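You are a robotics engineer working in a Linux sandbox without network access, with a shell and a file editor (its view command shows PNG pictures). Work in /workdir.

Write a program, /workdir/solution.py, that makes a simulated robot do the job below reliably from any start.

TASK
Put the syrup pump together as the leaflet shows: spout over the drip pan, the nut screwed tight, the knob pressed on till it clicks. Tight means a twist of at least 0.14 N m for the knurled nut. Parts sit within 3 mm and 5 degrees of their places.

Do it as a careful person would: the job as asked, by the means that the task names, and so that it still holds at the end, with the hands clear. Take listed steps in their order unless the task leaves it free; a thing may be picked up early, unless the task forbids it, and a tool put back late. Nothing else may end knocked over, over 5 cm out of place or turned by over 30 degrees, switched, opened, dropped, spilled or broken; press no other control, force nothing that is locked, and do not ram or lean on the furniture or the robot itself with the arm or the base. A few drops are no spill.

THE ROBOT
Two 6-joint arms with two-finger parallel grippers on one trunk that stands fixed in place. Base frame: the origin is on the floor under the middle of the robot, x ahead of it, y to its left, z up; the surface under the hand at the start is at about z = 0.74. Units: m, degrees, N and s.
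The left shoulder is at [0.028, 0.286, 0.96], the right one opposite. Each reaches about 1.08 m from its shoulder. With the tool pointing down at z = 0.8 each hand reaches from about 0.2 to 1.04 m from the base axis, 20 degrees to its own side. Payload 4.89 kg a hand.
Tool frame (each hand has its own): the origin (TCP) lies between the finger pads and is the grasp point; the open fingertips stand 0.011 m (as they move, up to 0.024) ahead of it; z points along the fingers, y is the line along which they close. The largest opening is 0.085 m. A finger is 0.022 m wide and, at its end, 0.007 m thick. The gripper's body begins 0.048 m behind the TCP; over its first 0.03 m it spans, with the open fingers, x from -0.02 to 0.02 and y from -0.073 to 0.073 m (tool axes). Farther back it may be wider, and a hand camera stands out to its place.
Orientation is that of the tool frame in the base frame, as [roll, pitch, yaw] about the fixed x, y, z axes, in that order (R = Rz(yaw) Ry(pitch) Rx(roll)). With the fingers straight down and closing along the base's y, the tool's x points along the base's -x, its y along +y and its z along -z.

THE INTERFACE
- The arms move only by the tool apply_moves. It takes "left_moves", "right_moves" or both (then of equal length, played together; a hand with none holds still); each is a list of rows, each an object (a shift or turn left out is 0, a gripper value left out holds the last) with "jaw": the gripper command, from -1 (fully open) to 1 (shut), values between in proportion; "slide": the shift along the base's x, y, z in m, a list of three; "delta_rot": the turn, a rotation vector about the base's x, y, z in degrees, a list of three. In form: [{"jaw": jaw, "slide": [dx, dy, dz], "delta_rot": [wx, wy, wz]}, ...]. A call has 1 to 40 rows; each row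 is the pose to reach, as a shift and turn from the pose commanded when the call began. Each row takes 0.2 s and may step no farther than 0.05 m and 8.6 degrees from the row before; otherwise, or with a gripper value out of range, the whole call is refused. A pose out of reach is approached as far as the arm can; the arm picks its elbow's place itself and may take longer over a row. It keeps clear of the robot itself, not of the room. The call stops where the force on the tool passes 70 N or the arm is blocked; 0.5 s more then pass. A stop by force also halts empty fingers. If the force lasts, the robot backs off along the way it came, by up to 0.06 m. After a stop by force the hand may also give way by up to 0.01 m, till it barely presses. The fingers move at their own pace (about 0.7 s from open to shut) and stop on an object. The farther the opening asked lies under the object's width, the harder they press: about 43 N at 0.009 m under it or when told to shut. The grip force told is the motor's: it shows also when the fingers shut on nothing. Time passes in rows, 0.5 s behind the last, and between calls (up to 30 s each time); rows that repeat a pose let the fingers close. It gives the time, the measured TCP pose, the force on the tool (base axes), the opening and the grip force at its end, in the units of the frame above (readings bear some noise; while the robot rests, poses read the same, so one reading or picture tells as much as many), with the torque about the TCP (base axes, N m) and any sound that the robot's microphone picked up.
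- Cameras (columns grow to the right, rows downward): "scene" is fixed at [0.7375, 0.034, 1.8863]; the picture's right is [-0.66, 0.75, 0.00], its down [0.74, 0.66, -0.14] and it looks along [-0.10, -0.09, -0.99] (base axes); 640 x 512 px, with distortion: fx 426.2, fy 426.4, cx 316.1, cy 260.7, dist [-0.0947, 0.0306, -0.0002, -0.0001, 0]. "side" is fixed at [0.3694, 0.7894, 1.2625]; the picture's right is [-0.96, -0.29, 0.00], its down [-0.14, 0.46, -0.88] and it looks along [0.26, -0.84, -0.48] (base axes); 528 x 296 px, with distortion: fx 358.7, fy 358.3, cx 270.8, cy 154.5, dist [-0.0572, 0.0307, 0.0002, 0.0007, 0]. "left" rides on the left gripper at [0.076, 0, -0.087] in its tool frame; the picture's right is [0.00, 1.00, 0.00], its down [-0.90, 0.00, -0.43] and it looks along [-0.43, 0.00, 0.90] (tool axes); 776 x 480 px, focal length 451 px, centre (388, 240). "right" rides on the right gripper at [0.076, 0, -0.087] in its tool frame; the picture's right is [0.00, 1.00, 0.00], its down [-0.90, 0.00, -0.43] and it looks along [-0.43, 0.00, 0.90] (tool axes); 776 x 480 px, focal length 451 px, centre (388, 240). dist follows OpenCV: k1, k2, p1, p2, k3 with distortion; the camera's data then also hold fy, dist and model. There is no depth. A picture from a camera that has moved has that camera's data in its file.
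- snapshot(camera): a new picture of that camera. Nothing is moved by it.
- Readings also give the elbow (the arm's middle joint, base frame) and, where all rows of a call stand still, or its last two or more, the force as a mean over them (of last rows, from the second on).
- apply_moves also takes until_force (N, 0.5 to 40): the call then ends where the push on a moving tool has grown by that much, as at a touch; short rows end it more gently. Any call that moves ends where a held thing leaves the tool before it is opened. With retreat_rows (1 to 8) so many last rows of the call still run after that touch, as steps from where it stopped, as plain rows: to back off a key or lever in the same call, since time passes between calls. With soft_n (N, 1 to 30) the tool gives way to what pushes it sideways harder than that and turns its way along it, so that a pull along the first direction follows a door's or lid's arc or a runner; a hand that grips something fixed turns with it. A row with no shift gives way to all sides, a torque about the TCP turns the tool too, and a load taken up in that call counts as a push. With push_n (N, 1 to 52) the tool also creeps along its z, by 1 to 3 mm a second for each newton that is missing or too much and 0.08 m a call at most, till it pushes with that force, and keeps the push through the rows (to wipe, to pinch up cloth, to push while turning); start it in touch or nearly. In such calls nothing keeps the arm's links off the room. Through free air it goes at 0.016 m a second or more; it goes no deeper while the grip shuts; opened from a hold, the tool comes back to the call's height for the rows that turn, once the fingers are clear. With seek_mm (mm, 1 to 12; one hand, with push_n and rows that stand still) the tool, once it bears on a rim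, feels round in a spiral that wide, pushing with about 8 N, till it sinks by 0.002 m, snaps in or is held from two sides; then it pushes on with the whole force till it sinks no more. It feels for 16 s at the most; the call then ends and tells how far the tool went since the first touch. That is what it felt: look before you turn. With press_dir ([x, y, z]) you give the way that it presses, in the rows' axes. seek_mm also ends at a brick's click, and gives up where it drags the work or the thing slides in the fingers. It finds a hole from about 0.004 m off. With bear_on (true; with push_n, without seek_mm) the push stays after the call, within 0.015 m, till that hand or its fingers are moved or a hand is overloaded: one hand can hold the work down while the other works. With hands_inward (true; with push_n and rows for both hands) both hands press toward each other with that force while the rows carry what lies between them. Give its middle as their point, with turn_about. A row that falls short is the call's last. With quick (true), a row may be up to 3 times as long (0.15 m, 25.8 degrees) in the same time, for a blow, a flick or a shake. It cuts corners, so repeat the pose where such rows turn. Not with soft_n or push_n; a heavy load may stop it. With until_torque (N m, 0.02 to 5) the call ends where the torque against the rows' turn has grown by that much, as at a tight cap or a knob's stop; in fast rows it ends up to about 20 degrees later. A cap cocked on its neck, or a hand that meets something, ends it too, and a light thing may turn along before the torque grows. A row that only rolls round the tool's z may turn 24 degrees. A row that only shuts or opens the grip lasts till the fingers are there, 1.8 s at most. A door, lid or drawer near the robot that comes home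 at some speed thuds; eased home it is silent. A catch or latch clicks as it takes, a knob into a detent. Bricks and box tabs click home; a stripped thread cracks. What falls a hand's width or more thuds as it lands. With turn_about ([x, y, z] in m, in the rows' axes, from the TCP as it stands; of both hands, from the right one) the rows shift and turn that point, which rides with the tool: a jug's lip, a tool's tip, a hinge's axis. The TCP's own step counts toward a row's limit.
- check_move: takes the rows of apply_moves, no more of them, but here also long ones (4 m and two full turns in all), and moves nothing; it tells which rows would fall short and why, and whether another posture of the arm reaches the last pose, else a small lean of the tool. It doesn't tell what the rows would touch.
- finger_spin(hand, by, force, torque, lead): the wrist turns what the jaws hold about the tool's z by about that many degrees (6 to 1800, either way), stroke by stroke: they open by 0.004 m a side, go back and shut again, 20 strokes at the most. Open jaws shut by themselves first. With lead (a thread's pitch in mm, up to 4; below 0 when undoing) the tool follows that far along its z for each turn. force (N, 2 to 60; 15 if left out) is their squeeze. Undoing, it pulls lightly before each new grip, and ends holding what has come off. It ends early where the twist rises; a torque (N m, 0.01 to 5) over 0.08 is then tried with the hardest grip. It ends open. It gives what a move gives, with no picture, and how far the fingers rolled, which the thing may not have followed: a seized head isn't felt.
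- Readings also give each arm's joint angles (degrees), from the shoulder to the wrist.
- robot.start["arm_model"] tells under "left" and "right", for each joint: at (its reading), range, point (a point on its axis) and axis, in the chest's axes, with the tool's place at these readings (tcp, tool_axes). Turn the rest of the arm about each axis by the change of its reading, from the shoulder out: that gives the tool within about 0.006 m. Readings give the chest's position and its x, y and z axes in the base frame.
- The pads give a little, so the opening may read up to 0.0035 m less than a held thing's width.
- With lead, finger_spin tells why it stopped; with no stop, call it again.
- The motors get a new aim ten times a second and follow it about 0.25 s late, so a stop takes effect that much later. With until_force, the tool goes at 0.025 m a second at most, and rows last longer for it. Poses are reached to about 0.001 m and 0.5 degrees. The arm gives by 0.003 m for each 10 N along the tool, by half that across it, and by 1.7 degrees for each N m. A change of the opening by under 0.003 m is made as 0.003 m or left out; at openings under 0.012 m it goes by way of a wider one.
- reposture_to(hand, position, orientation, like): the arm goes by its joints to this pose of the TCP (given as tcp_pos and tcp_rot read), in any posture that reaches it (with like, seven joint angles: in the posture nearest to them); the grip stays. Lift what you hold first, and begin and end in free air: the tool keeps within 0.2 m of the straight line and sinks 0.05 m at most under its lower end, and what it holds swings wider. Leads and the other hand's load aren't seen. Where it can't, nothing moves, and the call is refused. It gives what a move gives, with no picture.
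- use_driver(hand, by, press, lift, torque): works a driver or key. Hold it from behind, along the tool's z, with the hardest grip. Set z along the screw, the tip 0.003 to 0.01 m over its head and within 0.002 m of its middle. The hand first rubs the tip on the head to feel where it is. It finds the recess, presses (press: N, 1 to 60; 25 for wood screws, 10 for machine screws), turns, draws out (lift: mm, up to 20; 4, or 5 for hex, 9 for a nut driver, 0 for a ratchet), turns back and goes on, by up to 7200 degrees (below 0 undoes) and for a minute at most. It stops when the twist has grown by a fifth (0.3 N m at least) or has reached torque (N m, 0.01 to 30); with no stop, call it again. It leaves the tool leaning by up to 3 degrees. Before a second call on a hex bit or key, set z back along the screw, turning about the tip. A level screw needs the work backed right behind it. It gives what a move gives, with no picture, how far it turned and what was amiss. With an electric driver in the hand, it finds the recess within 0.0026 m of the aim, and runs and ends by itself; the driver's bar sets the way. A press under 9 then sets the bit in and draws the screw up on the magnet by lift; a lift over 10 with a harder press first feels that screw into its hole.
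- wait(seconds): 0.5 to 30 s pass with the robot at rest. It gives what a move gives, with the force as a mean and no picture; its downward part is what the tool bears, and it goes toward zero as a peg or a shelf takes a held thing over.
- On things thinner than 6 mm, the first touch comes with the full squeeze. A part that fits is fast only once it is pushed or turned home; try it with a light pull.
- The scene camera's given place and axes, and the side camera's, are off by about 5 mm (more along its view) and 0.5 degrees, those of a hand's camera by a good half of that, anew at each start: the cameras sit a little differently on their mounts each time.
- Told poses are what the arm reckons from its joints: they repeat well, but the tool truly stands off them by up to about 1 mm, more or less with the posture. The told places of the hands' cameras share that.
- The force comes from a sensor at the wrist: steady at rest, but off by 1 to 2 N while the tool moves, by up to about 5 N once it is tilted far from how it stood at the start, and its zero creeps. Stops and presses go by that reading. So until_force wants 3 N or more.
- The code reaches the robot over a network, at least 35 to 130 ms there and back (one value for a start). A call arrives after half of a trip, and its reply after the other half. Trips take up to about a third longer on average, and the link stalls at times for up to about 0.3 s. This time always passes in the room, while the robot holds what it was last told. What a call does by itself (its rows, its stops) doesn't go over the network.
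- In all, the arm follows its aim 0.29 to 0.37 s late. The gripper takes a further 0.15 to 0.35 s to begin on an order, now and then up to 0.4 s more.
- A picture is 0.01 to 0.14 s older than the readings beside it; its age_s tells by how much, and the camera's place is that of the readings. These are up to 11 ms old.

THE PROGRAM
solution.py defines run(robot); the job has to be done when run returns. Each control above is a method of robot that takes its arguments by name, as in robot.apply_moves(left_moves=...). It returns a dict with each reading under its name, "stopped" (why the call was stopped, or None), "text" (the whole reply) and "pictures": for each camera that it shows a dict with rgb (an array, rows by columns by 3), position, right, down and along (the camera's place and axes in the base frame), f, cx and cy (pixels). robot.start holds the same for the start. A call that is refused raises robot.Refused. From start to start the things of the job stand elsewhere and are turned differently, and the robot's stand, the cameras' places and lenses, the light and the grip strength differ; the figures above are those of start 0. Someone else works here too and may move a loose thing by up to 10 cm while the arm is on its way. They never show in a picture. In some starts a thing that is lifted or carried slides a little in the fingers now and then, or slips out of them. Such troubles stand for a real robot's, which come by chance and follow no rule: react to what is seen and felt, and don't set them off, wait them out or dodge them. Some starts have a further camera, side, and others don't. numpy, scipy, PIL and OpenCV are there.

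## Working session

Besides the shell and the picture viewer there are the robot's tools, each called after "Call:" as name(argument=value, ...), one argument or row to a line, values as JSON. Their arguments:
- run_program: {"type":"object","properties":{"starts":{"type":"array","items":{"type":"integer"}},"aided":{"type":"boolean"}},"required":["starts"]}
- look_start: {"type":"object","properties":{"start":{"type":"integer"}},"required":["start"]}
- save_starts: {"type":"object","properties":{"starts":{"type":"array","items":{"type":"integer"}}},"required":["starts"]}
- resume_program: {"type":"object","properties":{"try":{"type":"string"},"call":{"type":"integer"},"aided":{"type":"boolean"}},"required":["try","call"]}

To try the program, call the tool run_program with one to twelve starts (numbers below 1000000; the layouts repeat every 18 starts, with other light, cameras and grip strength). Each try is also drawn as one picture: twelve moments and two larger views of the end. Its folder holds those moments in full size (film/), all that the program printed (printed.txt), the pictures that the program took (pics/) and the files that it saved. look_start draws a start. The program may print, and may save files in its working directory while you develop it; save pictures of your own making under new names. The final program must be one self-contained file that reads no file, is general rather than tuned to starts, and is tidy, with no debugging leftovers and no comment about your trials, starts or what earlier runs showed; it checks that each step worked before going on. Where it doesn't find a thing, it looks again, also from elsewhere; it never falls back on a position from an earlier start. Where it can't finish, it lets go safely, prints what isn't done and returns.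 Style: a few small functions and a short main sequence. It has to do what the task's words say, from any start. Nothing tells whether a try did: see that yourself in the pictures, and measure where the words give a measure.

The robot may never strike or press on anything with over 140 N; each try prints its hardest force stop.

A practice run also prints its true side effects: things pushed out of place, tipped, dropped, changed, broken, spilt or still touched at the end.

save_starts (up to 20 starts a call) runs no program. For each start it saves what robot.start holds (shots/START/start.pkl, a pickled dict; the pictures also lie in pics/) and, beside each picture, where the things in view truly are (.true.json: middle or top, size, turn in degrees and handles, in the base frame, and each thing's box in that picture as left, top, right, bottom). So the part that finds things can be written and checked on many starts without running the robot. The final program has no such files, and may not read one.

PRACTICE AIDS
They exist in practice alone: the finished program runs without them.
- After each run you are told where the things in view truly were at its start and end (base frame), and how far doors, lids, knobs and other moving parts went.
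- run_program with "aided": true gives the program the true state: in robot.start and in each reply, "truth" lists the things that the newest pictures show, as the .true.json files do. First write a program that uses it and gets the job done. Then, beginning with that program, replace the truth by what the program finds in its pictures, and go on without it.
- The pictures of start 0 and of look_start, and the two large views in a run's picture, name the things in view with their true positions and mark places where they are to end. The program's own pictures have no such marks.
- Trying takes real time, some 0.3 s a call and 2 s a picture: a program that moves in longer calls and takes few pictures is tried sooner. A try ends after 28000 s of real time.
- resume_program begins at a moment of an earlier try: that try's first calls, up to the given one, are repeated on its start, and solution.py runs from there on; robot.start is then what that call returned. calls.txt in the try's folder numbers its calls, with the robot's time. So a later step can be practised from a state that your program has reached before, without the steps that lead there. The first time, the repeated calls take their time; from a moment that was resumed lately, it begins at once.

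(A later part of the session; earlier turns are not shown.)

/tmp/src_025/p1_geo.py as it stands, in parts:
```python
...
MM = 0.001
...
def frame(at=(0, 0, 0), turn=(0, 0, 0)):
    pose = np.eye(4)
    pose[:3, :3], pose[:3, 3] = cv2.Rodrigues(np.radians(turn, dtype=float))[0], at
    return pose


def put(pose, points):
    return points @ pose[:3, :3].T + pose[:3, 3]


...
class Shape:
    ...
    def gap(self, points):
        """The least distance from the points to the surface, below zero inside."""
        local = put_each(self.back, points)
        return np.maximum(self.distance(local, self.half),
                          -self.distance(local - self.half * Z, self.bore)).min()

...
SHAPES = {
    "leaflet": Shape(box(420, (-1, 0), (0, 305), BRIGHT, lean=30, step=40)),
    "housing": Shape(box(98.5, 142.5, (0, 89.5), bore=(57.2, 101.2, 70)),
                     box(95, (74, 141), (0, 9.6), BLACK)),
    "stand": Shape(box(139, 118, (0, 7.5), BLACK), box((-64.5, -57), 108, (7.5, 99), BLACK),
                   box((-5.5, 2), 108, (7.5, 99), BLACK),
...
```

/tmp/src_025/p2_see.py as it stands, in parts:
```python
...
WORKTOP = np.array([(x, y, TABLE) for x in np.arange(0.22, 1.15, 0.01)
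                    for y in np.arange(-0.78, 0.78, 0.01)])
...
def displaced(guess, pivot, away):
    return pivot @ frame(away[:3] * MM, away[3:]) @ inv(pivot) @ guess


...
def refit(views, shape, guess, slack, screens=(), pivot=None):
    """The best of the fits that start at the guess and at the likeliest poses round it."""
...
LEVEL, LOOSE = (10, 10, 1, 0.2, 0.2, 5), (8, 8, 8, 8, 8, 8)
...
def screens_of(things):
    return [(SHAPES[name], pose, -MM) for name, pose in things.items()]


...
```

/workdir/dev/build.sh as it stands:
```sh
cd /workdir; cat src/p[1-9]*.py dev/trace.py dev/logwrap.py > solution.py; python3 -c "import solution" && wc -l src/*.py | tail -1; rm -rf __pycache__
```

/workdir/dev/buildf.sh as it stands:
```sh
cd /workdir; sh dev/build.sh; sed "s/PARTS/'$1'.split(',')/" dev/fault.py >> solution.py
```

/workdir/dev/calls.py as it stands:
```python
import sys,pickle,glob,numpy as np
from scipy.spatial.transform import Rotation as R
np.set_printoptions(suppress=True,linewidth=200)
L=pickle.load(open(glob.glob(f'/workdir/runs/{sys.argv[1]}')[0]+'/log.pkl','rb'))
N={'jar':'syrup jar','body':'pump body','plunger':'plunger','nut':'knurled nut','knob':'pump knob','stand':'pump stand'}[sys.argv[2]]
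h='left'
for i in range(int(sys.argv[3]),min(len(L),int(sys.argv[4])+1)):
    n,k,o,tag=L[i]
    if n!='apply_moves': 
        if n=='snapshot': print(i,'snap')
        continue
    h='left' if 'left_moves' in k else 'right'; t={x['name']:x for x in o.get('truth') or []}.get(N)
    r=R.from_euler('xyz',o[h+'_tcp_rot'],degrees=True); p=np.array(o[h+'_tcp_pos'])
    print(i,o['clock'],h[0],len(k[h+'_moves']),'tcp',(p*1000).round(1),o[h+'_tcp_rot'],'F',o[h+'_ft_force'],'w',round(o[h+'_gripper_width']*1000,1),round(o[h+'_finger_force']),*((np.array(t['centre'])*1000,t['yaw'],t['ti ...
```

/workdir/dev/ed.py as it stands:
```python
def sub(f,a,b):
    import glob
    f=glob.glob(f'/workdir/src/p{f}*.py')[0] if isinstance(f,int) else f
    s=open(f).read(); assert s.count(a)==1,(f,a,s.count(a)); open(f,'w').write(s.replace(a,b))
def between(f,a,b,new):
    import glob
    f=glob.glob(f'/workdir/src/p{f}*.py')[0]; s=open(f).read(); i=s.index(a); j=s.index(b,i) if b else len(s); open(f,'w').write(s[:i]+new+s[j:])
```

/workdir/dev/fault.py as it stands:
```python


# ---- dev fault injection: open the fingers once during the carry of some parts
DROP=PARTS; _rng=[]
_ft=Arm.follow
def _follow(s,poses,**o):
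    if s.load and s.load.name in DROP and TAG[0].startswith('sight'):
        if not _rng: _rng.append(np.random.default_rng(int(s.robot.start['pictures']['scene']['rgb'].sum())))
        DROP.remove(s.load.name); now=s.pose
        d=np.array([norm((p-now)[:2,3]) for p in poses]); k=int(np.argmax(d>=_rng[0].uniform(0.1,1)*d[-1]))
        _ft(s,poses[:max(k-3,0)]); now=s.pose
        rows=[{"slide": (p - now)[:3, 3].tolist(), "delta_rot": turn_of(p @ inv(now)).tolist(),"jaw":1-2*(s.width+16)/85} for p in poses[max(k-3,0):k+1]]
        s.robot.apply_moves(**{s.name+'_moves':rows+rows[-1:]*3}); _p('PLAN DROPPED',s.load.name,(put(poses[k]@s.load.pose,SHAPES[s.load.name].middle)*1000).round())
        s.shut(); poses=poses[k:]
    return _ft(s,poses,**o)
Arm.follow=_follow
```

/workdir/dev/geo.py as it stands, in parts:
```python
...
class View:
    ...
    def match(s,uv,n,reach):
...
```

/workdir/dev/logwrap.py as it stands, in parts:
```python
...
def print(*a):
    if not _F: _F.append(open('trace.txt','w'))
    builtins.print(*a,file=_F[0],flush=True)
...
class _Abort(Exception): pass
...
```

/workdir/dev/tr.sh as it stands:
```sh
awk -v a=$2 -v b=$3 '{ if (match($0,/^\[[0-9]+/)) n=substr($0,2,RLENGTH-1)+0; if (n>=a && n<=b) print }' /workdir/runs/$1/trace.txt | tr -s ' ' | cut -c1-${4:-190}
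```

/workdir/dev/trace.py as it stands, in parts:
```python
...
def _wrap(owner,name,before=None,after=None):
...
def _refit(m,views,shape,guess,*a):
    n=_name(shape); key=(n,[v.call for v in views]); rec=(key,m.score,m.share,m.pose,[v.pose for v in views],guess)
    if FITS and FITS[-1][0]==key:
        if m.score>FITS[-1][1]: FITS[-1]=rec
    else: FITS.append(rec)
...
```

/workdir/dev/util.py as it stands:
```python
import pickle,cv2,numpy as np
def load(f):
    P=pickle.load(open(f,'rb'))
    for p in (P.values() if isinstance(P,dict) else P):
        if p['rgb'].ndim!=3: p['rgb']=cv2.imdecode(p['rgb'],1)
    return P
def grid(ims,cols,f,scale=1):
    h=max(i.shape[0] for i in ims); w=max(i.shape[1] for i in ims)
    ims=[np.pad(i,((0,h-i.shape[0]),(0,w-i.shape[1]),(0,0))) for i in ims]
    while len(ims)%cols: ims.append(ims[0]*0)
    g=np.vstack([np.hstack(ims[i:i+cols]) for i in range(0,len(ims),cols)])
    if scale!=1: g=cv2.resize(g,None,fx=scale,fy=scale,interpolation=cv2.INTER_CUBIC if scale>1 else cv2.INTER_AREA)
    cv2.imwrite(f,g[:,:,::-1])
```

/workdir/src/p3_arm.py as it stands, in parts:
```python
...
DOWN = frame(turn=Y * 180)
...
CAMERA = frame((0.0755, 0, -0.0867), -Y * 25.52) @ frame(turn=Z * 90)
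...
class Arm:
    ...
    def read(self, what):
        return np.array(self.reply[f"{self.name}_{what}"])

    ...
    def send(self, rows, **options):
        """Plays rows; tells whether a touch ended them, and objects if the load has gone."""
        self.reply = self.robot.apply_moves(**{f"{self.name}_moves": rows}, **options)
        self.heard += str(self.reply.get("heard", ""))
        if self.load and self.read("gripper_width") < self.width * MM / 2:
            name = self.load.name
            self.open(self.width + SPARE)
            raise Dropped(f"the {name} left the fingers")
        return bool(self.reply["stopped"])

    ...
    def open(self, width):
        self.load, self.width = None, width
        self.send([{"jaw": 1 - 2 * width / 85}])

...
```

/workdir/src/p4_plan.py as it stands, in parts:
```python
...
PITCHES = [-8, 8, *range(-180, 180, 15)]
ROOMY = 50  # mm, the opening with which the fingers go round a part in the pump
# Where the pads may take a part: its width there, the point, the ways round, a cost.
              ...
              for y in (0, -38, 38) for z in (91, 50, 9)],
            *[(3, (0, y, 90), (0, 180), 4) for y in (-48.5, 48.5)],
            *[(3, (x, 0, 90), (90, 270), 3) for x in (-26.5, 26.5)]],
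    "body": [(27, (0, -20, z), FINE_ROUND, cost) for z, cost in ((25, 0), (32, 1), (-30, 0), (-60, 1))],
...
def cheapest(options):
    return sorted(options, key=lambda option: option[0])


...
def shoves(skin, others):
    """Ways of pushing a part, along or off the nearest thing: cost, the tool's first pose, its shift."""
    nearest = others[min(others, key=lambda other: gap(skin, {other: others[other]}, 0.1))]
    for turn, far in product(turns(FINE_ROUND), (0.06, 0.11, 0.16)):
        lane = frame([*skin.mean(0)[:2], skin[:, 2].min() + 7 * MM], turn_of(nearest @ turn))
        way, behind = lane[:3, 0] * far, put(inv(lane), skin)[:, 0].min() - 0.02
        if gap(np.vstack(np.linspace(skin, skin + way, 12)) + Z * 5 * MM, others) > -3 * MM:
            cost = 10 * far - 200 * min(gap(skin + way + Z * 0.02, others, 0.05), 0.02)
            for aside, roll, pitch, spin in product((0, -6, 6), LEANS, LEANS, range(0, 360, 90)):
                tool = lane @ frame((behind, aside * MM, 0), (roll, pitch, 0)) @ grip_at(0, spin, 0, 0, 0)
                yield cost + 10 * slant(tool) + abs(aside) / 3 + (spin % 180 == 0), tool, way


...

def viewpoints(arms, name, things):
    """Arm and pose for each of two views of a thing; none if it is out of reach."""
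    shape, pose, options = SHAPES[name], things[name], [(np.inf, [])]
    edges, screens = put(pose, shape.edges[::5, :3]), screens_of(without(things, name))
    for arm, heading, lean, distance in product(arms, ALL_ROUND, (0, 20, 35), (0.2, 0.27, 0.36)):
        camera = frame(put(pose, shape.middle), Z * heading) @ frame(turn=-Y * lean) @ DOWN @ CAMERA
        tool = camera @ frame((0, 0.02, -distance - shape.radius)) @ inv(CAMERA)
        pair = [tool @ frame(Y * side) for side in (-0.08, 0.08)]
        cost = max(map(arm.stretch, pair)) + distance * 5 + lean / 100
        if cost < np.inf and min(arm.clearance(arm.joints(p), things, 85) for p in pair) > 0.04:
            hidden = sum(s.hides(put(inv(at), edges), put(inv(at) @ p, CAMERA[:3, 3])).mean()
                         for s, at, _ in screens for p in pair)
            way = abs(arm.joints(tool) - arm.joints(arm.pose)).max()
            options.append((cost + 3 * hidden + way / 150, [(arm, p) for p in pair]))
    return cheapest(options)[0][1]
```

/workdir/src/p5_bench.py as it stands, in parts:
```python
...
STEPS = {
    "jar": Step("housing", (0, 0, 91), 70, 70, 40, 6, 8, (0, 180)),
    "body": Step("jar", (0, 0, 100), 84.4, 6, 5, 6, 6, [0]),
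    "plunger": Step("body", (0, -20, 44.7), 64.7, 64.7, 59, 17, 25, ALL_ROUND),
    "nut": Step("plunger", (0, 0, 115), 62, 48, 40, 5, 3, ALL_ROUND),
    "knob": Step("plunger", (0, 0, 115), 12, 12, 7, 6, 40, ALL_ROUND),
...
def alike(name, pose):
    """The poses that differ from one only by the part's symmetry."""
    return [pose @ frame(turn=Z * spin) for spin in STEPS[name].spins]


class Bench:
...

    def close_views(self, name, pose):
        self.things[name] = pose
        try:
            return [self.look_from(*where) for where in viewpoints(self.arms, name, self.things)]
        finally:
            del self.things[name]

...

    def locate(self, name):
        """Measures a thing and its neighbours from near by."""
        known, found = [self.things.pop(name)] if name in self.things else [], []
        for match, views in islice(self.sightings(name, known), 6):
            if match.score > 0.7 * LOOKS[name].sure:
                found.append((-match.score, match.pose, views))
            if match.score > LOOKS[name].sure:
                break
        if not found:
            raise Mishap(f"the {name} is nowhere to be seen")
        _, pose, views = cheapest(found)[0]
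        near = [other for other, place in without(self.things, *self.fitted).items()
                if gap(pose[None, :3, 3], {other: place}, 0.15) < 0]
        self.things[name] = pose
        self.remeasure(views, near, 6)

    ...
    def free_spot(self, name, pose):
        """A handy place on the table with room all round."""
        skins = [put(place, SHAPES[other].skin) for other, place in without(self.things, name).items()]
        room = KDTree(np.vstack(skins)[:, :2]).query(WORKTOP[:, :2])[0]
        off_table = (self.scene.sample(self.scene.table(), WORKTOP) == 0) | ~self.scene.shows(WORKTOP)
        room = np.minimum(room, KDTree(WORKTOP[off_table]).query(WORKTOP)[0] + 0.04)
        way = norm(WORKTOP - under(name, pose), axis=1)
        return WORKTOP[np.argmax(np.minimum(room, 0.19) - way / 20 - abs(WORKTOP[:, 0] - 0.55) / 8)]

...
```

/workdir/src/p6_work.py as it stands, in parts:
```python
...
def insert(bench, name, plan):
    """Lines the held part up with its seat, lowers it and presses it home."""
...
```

```bash
cd /workdir; sh dev/tr.sh 026_start83 50 64; python3 dev/calls.py 026_start83 jar 55 64;  python3 dev/calls.py 026_start79 jar 58 64; cat dev/ov.py; ls runs/026_start83/ runs/026_start83/pics | head -40 | tr '\n' ' '
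```

```text
[54 155s] locate 11.5 sh 0.79 moved 0.7mm 0.5d jar [661.5 171.4 768.8] yaw -113.6 tilt 90.5 ERR [-0.5 -1.6 0.8] yaw -152.0 tilt 90
[54 155s] locate 5.2 sh 0.70 moved 4.6mm 0.0d nut [723.5 64.8 749.1] yaw -0.0 tilt 0.0 ERR [ 0.5 -2.2 0.1] yaw 0.0 tilt 0
[54 155s] PLAN jar seat 7.7 left 3 [ 0. 48. 90.] lean 60 30
Trying again: the fingers missed the jar
55 163.1 l 1 tcp [ 742.8  276.5 1025.3] [179.9, 0.0, 90.1] F [0.2, -0.2, 0.0] w 15.1 0 [662. 173. 768.] -152.0 90 in [-103.  -81.  257.]  
56 167.8 l 20 tcp [729.  263.9 805.9] [-179.3, -60.1, -152.0] F [0.9, -0.2, 0.8] w 15.1 0 [662. 173. 768.] -152.0 90 in [ 18. -47. 108.]  
57 168.6 l 1 tcp [729.2 264.  805.7] [179.7, -60.0, -151.1] F [0.5, -0.1, 0.4] w 15.1 0 [662. 173. 768.] -152.0 90 in [ 19. -48. 108.]  
59 snap
60 171.4 l 1 tcp [721.9 259.4 800.2] [179.6, -60.0, -151.1] F [1.2, 0.1, 0.1] w 15.1 0 [662. 173. 768.] -152.0 90 in [ 19. -47.  97.]  
61 174.6 l 13 tcp [683.6 240.4 775.8] [179.9, -59.6, -151.3] F [1.0, -0.2, 0.4] w 15.1 0 [646. 160. 768.] -143.0 90 in [ 29. -53.  66.]  
62 175.9 l 1 tcp [683.4 240.4 775.6] [179.9, -59.6, -151.3] F [0.6, 0.3, 0.3] w 0.0 31 [646. 160. 768.] -143.0 90 in [ 30. -53.  65.]  
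63 177.1 l 1 tcp [683.4 240.4 775.7] [179.9, -59.6, -151.3] F [0.8, 0.2, 0.5] w 14.7 0 [646. 160. 768.] -141.0 90 in [ 29. -53.  65.]  
64 178.8 l 5 tcp [729.4 265.1 805.8] [179.9, -59.6, -151.3] F [0.1, 0.0, -0.4] w 14.7 0 [646. 160. 768.] -141.0 90 in [ 30. -52. 126.]  
59 snap
60 184.7 l 1 tcp [575.6 226.2 799. ] [-179.6, -59.9, -54.8] F [0.8, 0.3, 2.1] w 14.8 0 [592. 121. 768.] 126.0 90 in [21. 48. 98.]  
61 188.1 l 13 tcp [600.4 190.9 774. ] [179.5, -59.6, -54.1] F [0.6, 0.4, 1.2] w 14.8 0 [592. 121. 768.] 126.0 90 in [21. 47. 48.]  
62 189.7 l 1 tcp [600.4 191.  774. ] [179.3, -60.2, -53.8] F [1.3, 0.3, 1.6] w 2.9 44 [591. 121. 768.] 34.0 90 in [20. 48. 48.]  
63 192.7 l 11 tcp [600.3 190.7 823.4] [179.2, -60.0, -53.8] F [0.6, 0.7, 0.4] w 2.9 44 [591. 121. 818.] 4.0 90 in [21. 48. 47.]  
"""overlay of logged fits: ov.py RUN call [call...]"""
exec(open('/workdir/dev/lib.py').read())
ims=[]; run=None
for a in sys.argv[1:]:
    if '_' in a: run=a; L=loadlog(a); F=pickle.load(open(f'/workdir/runs/{a}/fits.pkl','rb')); continue
    c=int(a); v=View(list(L[c][2]['pictures'].values())[0]); items=[]
    for (n,calls),sc,sh,T,poses,g in F:
        if c in calls: v.pose=poses[calls.index(c)]; items.append((SHAPES[n],T))
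    ims.append(label(draw(v,items,None,776),f'{run[4:]} {c} {L[c][3]}'))
grid(ims,2,'/workdir/pics/a.png')
runs/026_start83/: calls.txt film film.png fits.pkl log.pkl pics printed.txt solution.py trace.txt  runs/026_start83/pics: 000_left.json 000_left.png 000_right.json 000_right.png 000_scene.json 000_scene.png 000_side.json 000_side.png 004_scene.json 004_scene.png 008_right.json 008_right.png 011_right.json 011_right.png 014_scene.json 014_scene.png 018_right.json 018_right.png 021_right.json 021_right.png 024_scene.json 024_scene.png 028_left.json 028_left.png 031_left.json 031_left.png 036_left.json 036_left.png 
```

```bash
cd /workdir; python3 dev/ov.py 026_start83 51 54 59 026_start77 99
```

```text
(no output)
```

View /workdir/pics/a.png

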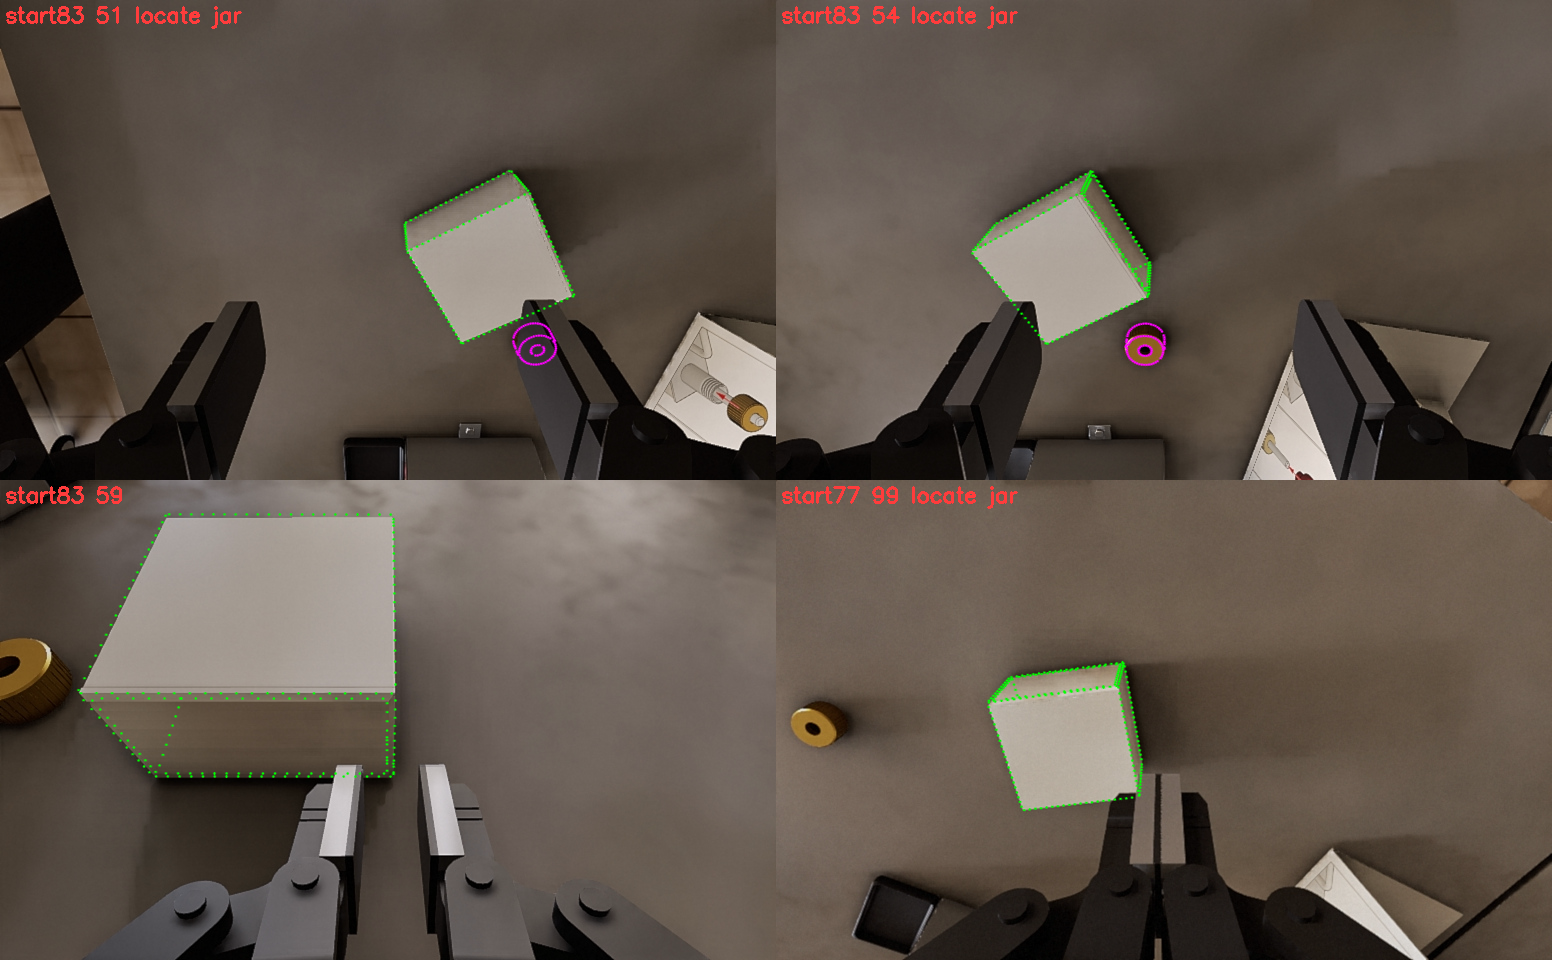

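```bash
cd /workdir; export OMP_NUM_THREADS=1 OPENBLAS_NUM_THREADS=1; M='FALLS["jar"]=[(90,0)]
'; for xz in "8,100" "8,103" "10,105"; do echo $xz; MOD="$M"'x,z='$xz'
HOLDS["jar"]+=[(3,(x,y,z),(0,180),5) for x in (-x,x) for y in (-48.5,48.5)]
print(sorted({(round(np.degrees(np.arccos(abs(g[0,2])))),round(c,0), round(100-put(g,np.array([[11,0,fingertip(3)],[-11,0,fingertip(3)]])*MM)[:,2].min()*1000)) for c,w,g in grips("jar") if w==3 and abs(g[1,3])>.04}))' python3 dev/t_pick.py jar 60; done; python3 - <<'EOF'
exec(open('/workdir/dev/lib.py').read())
for lean in (0,20,35): print(lean,(frame(turn=-Y*lean)@DOWN@CAMERA)[:3,2])
EOF
```

```text
8,100
[(30, np.float64(10.0), 10), (30, np.float64(12.0), 10), (45, np.float64(8.0), 12), (45, np.float64(9.0), 12), (45, np.float64(10.0), 8), (45, np.float64(11.0), 8), (60, np.float64(5.0), 25), (60, np.float64(6.0), 25), (60, np.float64(7.0), 21), (60, np.float64(8.0), 11), (60, np.float64(8.0), 16), (60, np.float64(9.0), 6), (60, np.float64(9.0), 11), (60, np.float64(9.0), 16), (60, np.float64(10.0), 6), (75, np.float64(5.0), 23), (75, np.float64(6.0), 13), (75, np.float64(6.0), 19), (75, np.float64(7.0), 9), (75, np.float64(7.0), 19), (75, np.float64(8.0), 9), (75, np.float64(8.0), 14), (75, np.float64(9.0), 4), (82, np.float64(5.0), 12), (82, np.float64(5.0), 22), (82, np.float64(6.0), 12), (82, np.float64(6.0), 17), (82, np.float64(7.0), 7), (82, np.float64(8.0), 13), (82, np.float64(9.0), 3), (90, np.float64(4.0), 21), (90, np.float64(5.0), 11), (90, np.float64(6.0), 16), (90, np.float64(7.0), 6), (90, np.float64(8.0), 1), (90, np.float64(8.0), 11), (90, np.float64(9.0), 1)]
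jar 1160 fails 19
8,103
[(30, np.float64(9.0), 10), (30, np.float64(10.0), 7), (30, np.float64(10.0), 10), (30, np.float64(12.0), 7), (45, np.float64(8.0), 9), (45, np.float64(9.0), 9), (45, np.float64(10.0), 5), (45, np.float64(11.0), 5), (60, np.float64(5.0), 25), (60, np.float64(6.0), 12), (60, np.float64(6.0), 25), (60, np.float64(7.0), 12), (60, np.float64(7.0), 21), (60, np.float64(8.0), 8), (60, np.float64(8.0), 16), (60, np.float64(9.0), 3), (60, np.float64(9.0), 8), (60, np.float64(9.0), 16), (60, np.float64(10.0), 3), (75, np.float64(5.0), 23), (75, np.float64(6.0), 10), (75, np.float64(6.0), 19), (75, np.float64(7.0), 6), (75, np.float64(7.0), 19), (75, np.float64(8.0), 6), (75, np.float64(8.0), 14), (75, np.float64(9.0), 1), (82, np.float64(5.0), 9), (82, np.float64(5.0), 22), (82, np.float64(6.0), 9), (82, np.float64(6.0), 17), (82, np.float64(7.0), 4), (82, np.float64(8.0), 13), (82, np.float64(9.0), 0), (90, np.float64(4.0), 21), (90, np.float64(5.0), 8), (90, np.float64(6.0), 16), (90, np.float64(7.0), 3), (90, np.float64(8.0), -2), (90, np.float64(8.0), 11), (90, np.float64(9.0), -2)]
jar 1184 fails 19
10,105
[(30, np.float64(7.0), 10), (30, np.float64(9.0), 8), (30, np.float64(9.0), 10), (30, np.float64(10.0), 5), (30, np.float64(10.0), 8), (30, np.float64(12.0), 5), (45, np.float64(8.0), 7), (45, np.float64(10.0), 3), (45, np.float64(10.0), 7), (45, np.float64(11.0), 3), (60, np.float64(5.0), 25), (60, np.float64(6.0), 10), (60, np.float64(6.0), 25), (60, np.float64(7.0), 10), (60, np.float64(7.0), 21), (60, np.float64(8.0), 6), (60, np.float64(8.0), 16), (60, np.float64(9.0), 1), (60, np.float64(9.0), 6), (60, np.float64(9.0), 16), (60, np.float64(10.0), 1), (75, np.float64(5.0), 23), (75, np.float64(6.0), 8), (75, np.float64(6.0), 19), (75, np.float64(7.0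), 4), (75, np.float64(7.0), 19), (75, np.float64(8.0), 14), (75, np.float64(9.0), -1), (82, np.float64(5.0), 7), (82, np.float64(5.0), 22), (82, np.float64(6.0), 7), (82, np.float64(6.0), 17), (82, np.float64(7.0), 2), (82, np.float64(8.0), 13), (82, np.float64(9.0), -2), (90, np.float64(4.0), 21), (90, np.float64(5.0), 6), (90, np.float64(6.0), 16), (90, np.float64(7.0), 1), (90, np.float64(8.0), -4), (90, np.float64(8.0), 11), (90, np.float64(9.0), -4)]
jar 1152 fails 19
0 [ 0.431  0.    -0.902]
20 [ 0.713  0.    -0.701]
35 [ 0.871  0.    -0.492]
```

```bash
cd /workdir; cat > /tmp/e.py <<'EOF'
import sys; sys.path.insert(0,'/workdir/dev')
from ed import *
sub(4,'''            *[(3, (0, y, 90), (0, 180), 4) for y in (-48.5, 48.5)],
''','''            *[(3, (x, y, 90 + abs(x)), (0, 180), 4 + abs(x) / 3) for x in (0, -9, 9) for y in (-48.5, 48.5)],
''')
sub(4,'''            cost = 10 * far - 200 * min(gap(skin + way + Z * 0.02, others, 0.05), 0.02)
''','''            room = min(gap(skin + way + Z * 0.02, others, 0.05), 0.02)
            cost = 10 * far + 20 * abs(lane[0, 3] + way[0] - HANDY) - 200 * room
''')
sub(4,'ROOMY = 50','HANDY = 0.55  # m ahead of the robot, where the hands turn most freely\nROOMY = 50')
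sub(5,'abs(WORKTOP[:, 0] - 0.55)','abs(WORKTOP[:, 0] - HANDY)')
sub(4,'def viewpoints(arms, name, things):\n    """Arm and pose for each of two views of a thing; none if it is out of reach."""',
      'def viewpoints(arms, name, things, side):\n    """Arm and pose for each of two views of a thing, rather from one side; none if it is out of reach."""')
sub(4,'distance * 5 + lean / 100','distance * 5 + lean / 100 + 5 * camera[:3, 2] @ side')
sub(5,'def close_views(self, name, pose):','def close_views(self, name, pose, side=(0, 0, 0)):')
sub(5,'viewpoints(self.arms, name, self.things)','viewpoints(self.arms, name, self.things, side)')
sub(5,'''    def locate(self, name):''','''    def find_mouth(self, pose):
        """Looks at each side of a jar that lies flat, as from above they are all alike."""
        middle = frame(put(pose, SHAPES["jar"].middle))
        poses = [displaced(pose, middle, np.r_[0, 0, 0, Z * angle]) for angle in range(0, 360, 90)]
        views = [view for pose in poses for view in self.close_views("jar", pose, pose[:3, 2])]
        matches = [refit(views, SHAPES["jar"], pose, np.minimum(LEVEL, 1), screens_of(self.things))
                   for pose in poses]
        return max(matches, key=lambda match: match.share).pose

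    def locate(self, name):''')
sub(5,'''        _, pose, views = cheapest(found)[0]
''','''        _, pose, views = cheapest(found)[0]
        if name == "jar" and abs(pose[2, 0]) > 0.9:
            pose = self.find_mouth(pose)
''')
sub(3,'''        if self.load and self.read("gripper_width") < self.width * MM / 2:
''','''        gone = "left the tool" in str(self.reply["stopped"]) or self.read("gripper_width") < self.width * MM / 2
        if self.load and gone:
''')
sub('/workdir/dev/t_shove.py','ims=[]','exec(os.environ.get("MOD",""))\nims=[]')
EOF
python3 /tmp/e.py;  export OMP_NUM_THREADS=1 OPENBLAS_NUM_THREADS=1; time MOD='FALLS["jar"]=[(90,0)]' python3 dev/t_shove.py jar 60 | tr '\n' ';'; python3 dev/calls.py 026_start87 jar 66 72
```

```text
jar 1 1 2 s;jar 0 2 4 s;jar 4 1 2 s;jar 5 1 2 s;jar 7 1 2 s;jar 6 2 4 s;jar 10 2 4 s;jar 14 1 2 s;jar 11 0 6 s;jar 15 1 1 s;jar 19 1 2 s;jar 28 1 1 s;jar 27 2 4 s;jar 38 1 2 s;jar 35 2 4 s;jar 44 1 2 s;jar 45 1 2 s;jar 47 1 2 s;jar 48 1 2 s;jar 43 0 13 s;jar 51 1 2 s;jar 50 2 8 s;jar 56 1 3 s;66 220.5 l 1 tcp [761.2 297.  839.9] [179.7, -0.3, -162.6] F [0.4, 0.1, 0.2] w 56.1 37 [760. 297. 790.] -73.0 0 in [ 1.  0. 50.]  
67 222.5 l 11 tcp [761.1 296.9 873.2] [179.8, -0.2, -162.6] F [0.3, -0.1, -0.4] w 38.5 2 [766. 295. 790.] -66.0 0 in [-4. -4. 83.] STOP 
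69 snap
70 228.0 l 10 tcp [550.3 419.5 940.2] [179.8, -0.1, -162.6] F [0.3, -1.0, -0.1] w 0.0 31 [766. 295. 790.] -66.0 0 in [-169. -184.  149.]  
71 229.8 l 1 tcp [550.3 419.6 940.3] [179.7, -0.2, -162.7] F [0.3, -0.8, 0.0] w 68.4 0 [766. 295. 790.] -66.0 0 in [-169. -184.  149.]  
72 232.8 l 11 tcp [ 300.   650.4 1119.4] [-179.9, -0.1, -150.0] F [0.3, -0.5, -0.1] w 68.4 0 [766. 295. 790.] -66.0 0 in [-226. -540.  330.]  
real	0m43.300s
user	1m17.973s
sys	0m0.434s
```

View /workdir/pics/a.png

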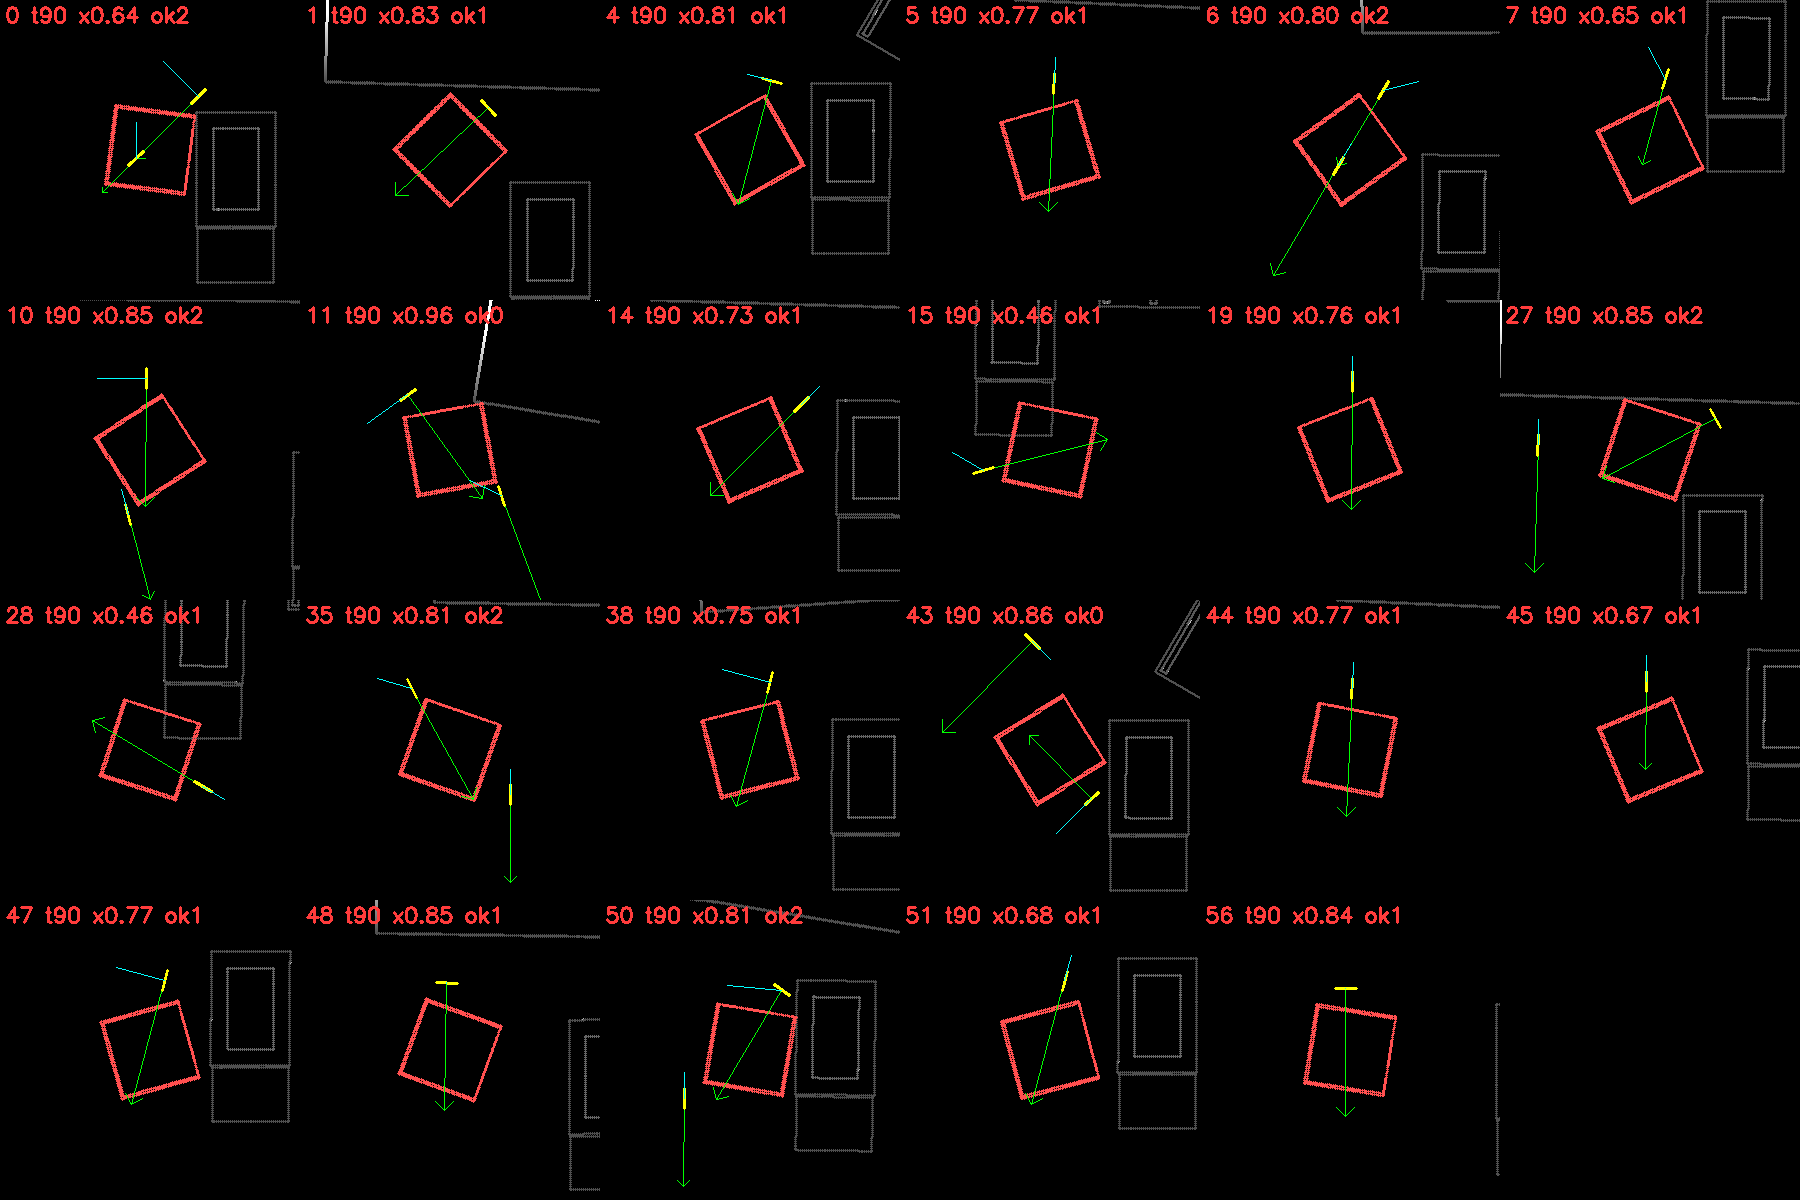

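```bash
cd /workdir; cat >> dev/fault.py <<'EOF'
for _n in list(STEPS)[list(STEPS).index(DROP[-1])+1:][:1]:
    def _stop(b,n,_n=_n):
        if n==_n: raise _Abort()
    _wrap(G,'advance',before=_stop)
EOF
sed -i 's/^    if FITS and FITS\[-1\]\[0\]==key:/    if FITS and FITS[-1][0]==key and len(views)<3:/' dev/trace.py; sh dev/buildf.sh jar
```

```text
 1313 total
```

Call:
run_program(
  starts=[77,83,72,74,75,76,78,80,81,82],
  aided=true,
)

```text
start 77: the program ran to its end; ended at 1589 s after 855 calls; force stops 0; side effects: none; picture: runs/027_start77/film.png
truly, at the start (base frame, m): syrup jar middle [0.908, 0.342, 0.79], turned 154.0 degrees; pump body middle [0.817, -0.273, 0.772], turned 63.0 degrees; plunger middle [0.882, -0.204, 0.806], turned -56.0 degrees; knurled nut middle [0.759, 0.211, 0.749], turned -10.0 degrees; pump knob middle [0.826, -0.541, 0.754], turned 18.0 degrees
truly, at the end (base frame, m): syrup jar middle [0.77, -0.02, 0.81], turned -90.0 degrees; pump body middle [0.817, -0.273, 0.772], turned 63.0 degrees; plunger middle [0.882, -0.204, 0.806], turned -56.0 degrees; knurled nut middle [0.539, 0.199, 0.749], turned -11.0 degrees; pump knob middle [0.826, -0.541, 0.754], turned 18.0 degrees
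ABORT

start 83: the program ran to its end; ended at 385 s after 167 calls; force stops 0; side effects: none; picture: runs/027_start83/film.png
truly, at the start (base frame, m): syrup jar middle [0.632, 0.367, 0.79], turned 45.0 degrees; pump body middle [0.425, -0.297, 0.766], turned 7.0 degrees; plunger middle [0.584, -0.348, 0.805], turned -88.0 degrees; knurled nut middle [0.723, 0.067, 0.749], turned 0.0 degrees; pump knob middle [0.712, -0.443, 0.754], turned -151.0 degrees; pump stand middle [0.583, -0.3, 0.79], turned -88.0 degrees
truly, at the end (base frame, m): syrup jar middle [0.669, -0.12, 0.81], turned -90.0 degrees; pump body middle [0.425, -0.297, 0.766], turned 7.0 degrees; plunger middle [0.584, -0.348, 0.805], turned -88.0 degrees; knurled nut middle [0.723, 0.067, 0.749], turned 0.0 degrees; pump knob middle [0.712, -0.443, 0.754], turned -151.0 degrees
ABORT

start 72: the program ran to its end; ended at 284 s after 118 calls; force stops 0; side effects: none; picture: runs/027_start72/film.png
truly, at the start (base frame, m): syrup jar middle [0.633, 0.136, 0.79], turned -14.0 degrees; pump body middle [0.712, -0.427, 0.766], turned -15.0 degrees; plunger middle [0.647, -0.256, 0.805], turned -69.0 degrees; knurled nut middle [0.515, 0.292, 0.749], turned 163.0 degrees; pump knob middle [0.411, -0.365, 0.754], turned -57.0 degrees; pump stand middle [0.63, -0.211, 0.79], turned -69.0 degrees
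truly, at the end (base frame, m): syrup jar middle [0.62, -0.02, 0.81], turned -90.0 degrees; pump body middle [0.712, -0.427, 0.766], turned -15.0 degrees; plunger middle [0.648, -0.257, 0.805], turned -68.0 degrees; knurled nut middle [0.515, 0.292, 0.749], turned 163.0 degrees; pump knob middle [0.411, -0.365, 0.754], turned -57.0 degrees; leaflet middle [0.955, 0.123, 0.873], turned -96.0 degrees
ABORT

start 74: the program ran to its end; ended at 277 s after 116 calls; force stops 0; side effects: none; picture: runs/027_start74/film.png
truly, at the start (base frame, m): syrup jar middle [0.691, 0.045, 0.79], turned 74.0 degrees; pump body middle [0.881, 0.023, 0.766], turned -177.0 degrees; plunger middle [0.713, -0.334, 0.805], turned -76.0 degrees; knurled nut middle [0.57, 0.175, 0.749], turned 37.0 degrees; pump knob middle [0.642, -0.586, 0.754], turned -123.0 degrees; pump stand middle [0.702, -0.288, 0.79], turned -76.0 degrees
truly, at the end (base frame, m): syrup jar middle [0.769, -0.121, 0.81], turned 90.0 degrees; pump body middle [0.881, 0.023, 0.766], turned -177.0 degrees; plunger middle [0.713, -0.334, 0.805], turned -76.0 degrees; knurled nut middle [0.57, 0.175, 0.749], turned 37.0 degrees; pump knob middle [0.642, -0.586, 0.754], turned -123.0 degrees; pump stand middle [0.702, -0.288, 0.79], turned -76.0 degrees
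ABORT

start 75: the program ran to its end; ended at 246 s after 106 calls; force stops 0; side effects: none; picture: runs/027_start75/film.png
truly, at the start (base frame, m): syrup jar middle [0.82, 0.186, 0.79], turned 71.0 degrees; pump body middle [0.821, 0.077, 0.766], turned 93.0 degrees; plunger middle [0.761, -0.277, 0.805], turned -71.0 degrees; knurled nut middle [0.826, 0.274, 0.749], turned 115.0 degrees; pump knob middle [0.957, -0.293, 0.754], turned -10.0 degrees; pump stand middle [0.745, -0.232, 0.79], turned -71.0 degrees
truly, at the end (base frame, m): syrup jar middle [0.819, -0.071, 0.81], turned 90.0 degrees; pump body middle [0.822, 0.073, 0.766], turned 92.0 degrees; plunger middle [0.761, -0.277, 0.805], turned -71.0 degrees; knurled nut middle [0.826, 0.274, 0.749], turned 115.0 degrees; pump knob middle [0.957, -0.293, 0.754], turned -10.0 degrees; pump stand middle [0.745, -0.232, 0.79], turned -71.0 degrees
ABORT

start 76: the program ran to its end; ended at 330 s after 136 calls; force stops 0; side effects: none; picture: runs/027_start76/film.png
truly, at the start (base frame, m): syrup jar middle [0.743, 0.335, 0.79], turned 133.0 degrees; pump body middle [0.816, 0.225, 0.766], turned 142.0 degrees; plunger middle [0.806, -0.199, 0.805], turned -105.0 degrees; knurled nut middle [0.928, 0.489, 0.749], turned 55.0 degrees; pump knob middle [0.811, -0.318, 0.754], turned -4.0 degrees; pump stand middle [0.818, -0.153, 0.79], turned -105.0 degrees
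truly, at the end (base frame, m): syrup jar middle [0.819, 0.03, 0.81], turned -90.0 degrees; pump body middle [0.818, 0.227, 0.766], turned 140.0 degrees; plunger middle [0.806, -0.199, 0.805], turned -105.0 degrees; knurled nut middle [0.928, 0.489, 0.749], turned 55.0 degrees; pump knob middle [0.811, -0.318, 0.754], turned -4.0 degrees; leaflet middle [1.094, 0.11, 0.873], turned -90.0 degrees
ABORT

start 78: the program ran to its end; ended at 640 s after 266 calls; force stops 0; side effects: none; picture: runs/027_start78/film.png
truly, at the start (base frame, m): syrup jar middle [0.884, 0.245, 0.79], turned -111.0 degrees; pump body middle [0.793, 0.158, 0.766], turned 78.0 degrees; plunger middle [0.778, -0.314, 0.805], turned -62.0 degrees; knurled nut middle [0.638, 0.164, 0.749], turned 173.0 degrees; pump knob middle [0.685, -0.529, 0.754], turned 59.0 degrees; pump stand middle [0.755, -0.272, 0.79], turned -62.0 degrees
truly, at the end (base frame, m): syrup jar middle [0.819, -0.07, 0.81], turned 90.0 degrees; pump body middle [0.588, 0.372, 0.766], turned -180.0 degrees; plunger middle [0.778, -0.314, 0.805], turned -62.0 degrees; knurled nut middle [0.638, 0.164, 0.749], turned 173.0 degrees; pump knob middle [0.685, -0.529, 0.754], turned 59.0 degrees; leaflet middle [1.081, 0.025, 0.873], turned -100.0 degrees
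ABORT

start 80: the program ran to its end; ended at 788 s after 335 calls; force stops 0; side effects: none; picture: runs/027_start80/film.png
truly, at the start (base frame, m): syrup jar middle [0.768, 0.194, 0.79], turned -173.0 degrees; pump body middle [0.631, -0.267, 0.766], turned -58.0 degrees; plunger middle [0.783, -0.297, 0.805], turned -93.0 degrees; knurled nut middle [0.656, 0.186, 0.749], turned 168.0 degrees; pump knob middle [0.614, -0.357, 0.754], turned 143.0 degrees; pump stand middle [0.786, -0.249, 0.79], turned -93.0 degrees
truly, at the end (base frame, m): syrup jar middle [0.72, -0.07, 0.81], turned 90.0 degrees; pump body middle [0.631, -0.267, 0.766], turned -58.0 degrees; plunger middle [0.783, -0.297, 0.805], turned -93.0 degrees; knurled nut middle [0.549, 0.32, 0.749], turned 177.0 degrees; pump knob middle [0.614, -0.357, 0.754], turned 143.0 degrees; leaflet middle [1.038, -0.063, 0.873], turned -87.0 degrees
ABORT

start 81: the program ran to its end; ended at 739 s after 305 calls; force stops 0; side effects: none; picture: runs/027_start81/film.png
truly, at the start (base frame, m): syrup jar middle [0.714, 0.235, 0.79], turned -136.0 degrees; pump body middle [0.89, -0.05, 0.766], turned 142.0 degrees; plunger middle [0.755, -0.188, 0.805], turned -90.0 degrees; knurled nut middle [0.622, 0.14, 0.749], turned 88.0 degrees; pump knob middle [0.675, -0.261, 0.754], turned -166.0 degrees; pump stand middle [0.755, -0.14, 0.79], turned -90.0 degrees
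truly, at the end (base frame, m): syrup jar middle [0.72, 0.03, 0.81], turned 90.0 degrees; pump body middle [0.89, -0.05, 0.766], turned 142.0 degrees; plunger middle [0.755, -0.188, 0.805], turned -90.0 degrees; knurled nut middle [0.55, 0.45, 0.749], turned 87.0 degrees; pump knob middle [0.675, -0.261, 0.754], turned -166.0 degrees
ABORT

start 82: the program ran to its end; ended at 330 s after 140 calls; force stops 0; side effects: none; picture: runs/027_start82/film.png
truly, at the start (base frame, m): syrup jar middle [0.397, -0.048, 0.79], turned 80.0 degrees; pump body middle [0.437, -0.165, 0.765], turned -99.0 degrees; plunger middle [0.694, -0.344, 0.805], turned -92.0 degrees; knurled nut middle [0.543, 0.058, 0.749], turned 146.0 degrees; pump knob middle [0.594, -0.424, 0.754], turned 40.0 degrees; pump stand middle [0.696, -0.296, 0.79], turned -92.0 degrees; leaflet middle [0.902, -0.013, 0.873], turned -89.0 degrees
truly, at the end (base frame, m): syrup jar middle [0.62, -0.12, 0.81], turned 90.0 degrees; pump body middle [0.436, -0.167, 0.765], turned -97.0 degrees; plunger middle [0.694, -0.344, 0.805], turned -92.0 degrees; knurled nut middle [0.543, 0.058, 0.749], turned 146.0 degrees; pump knob middle [0.594, -0.424, 0.754], turned 40.0 degrees; leaflet middle [0.902, -0.013, 0.873], turned -89.0 degrees
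ABORT
```

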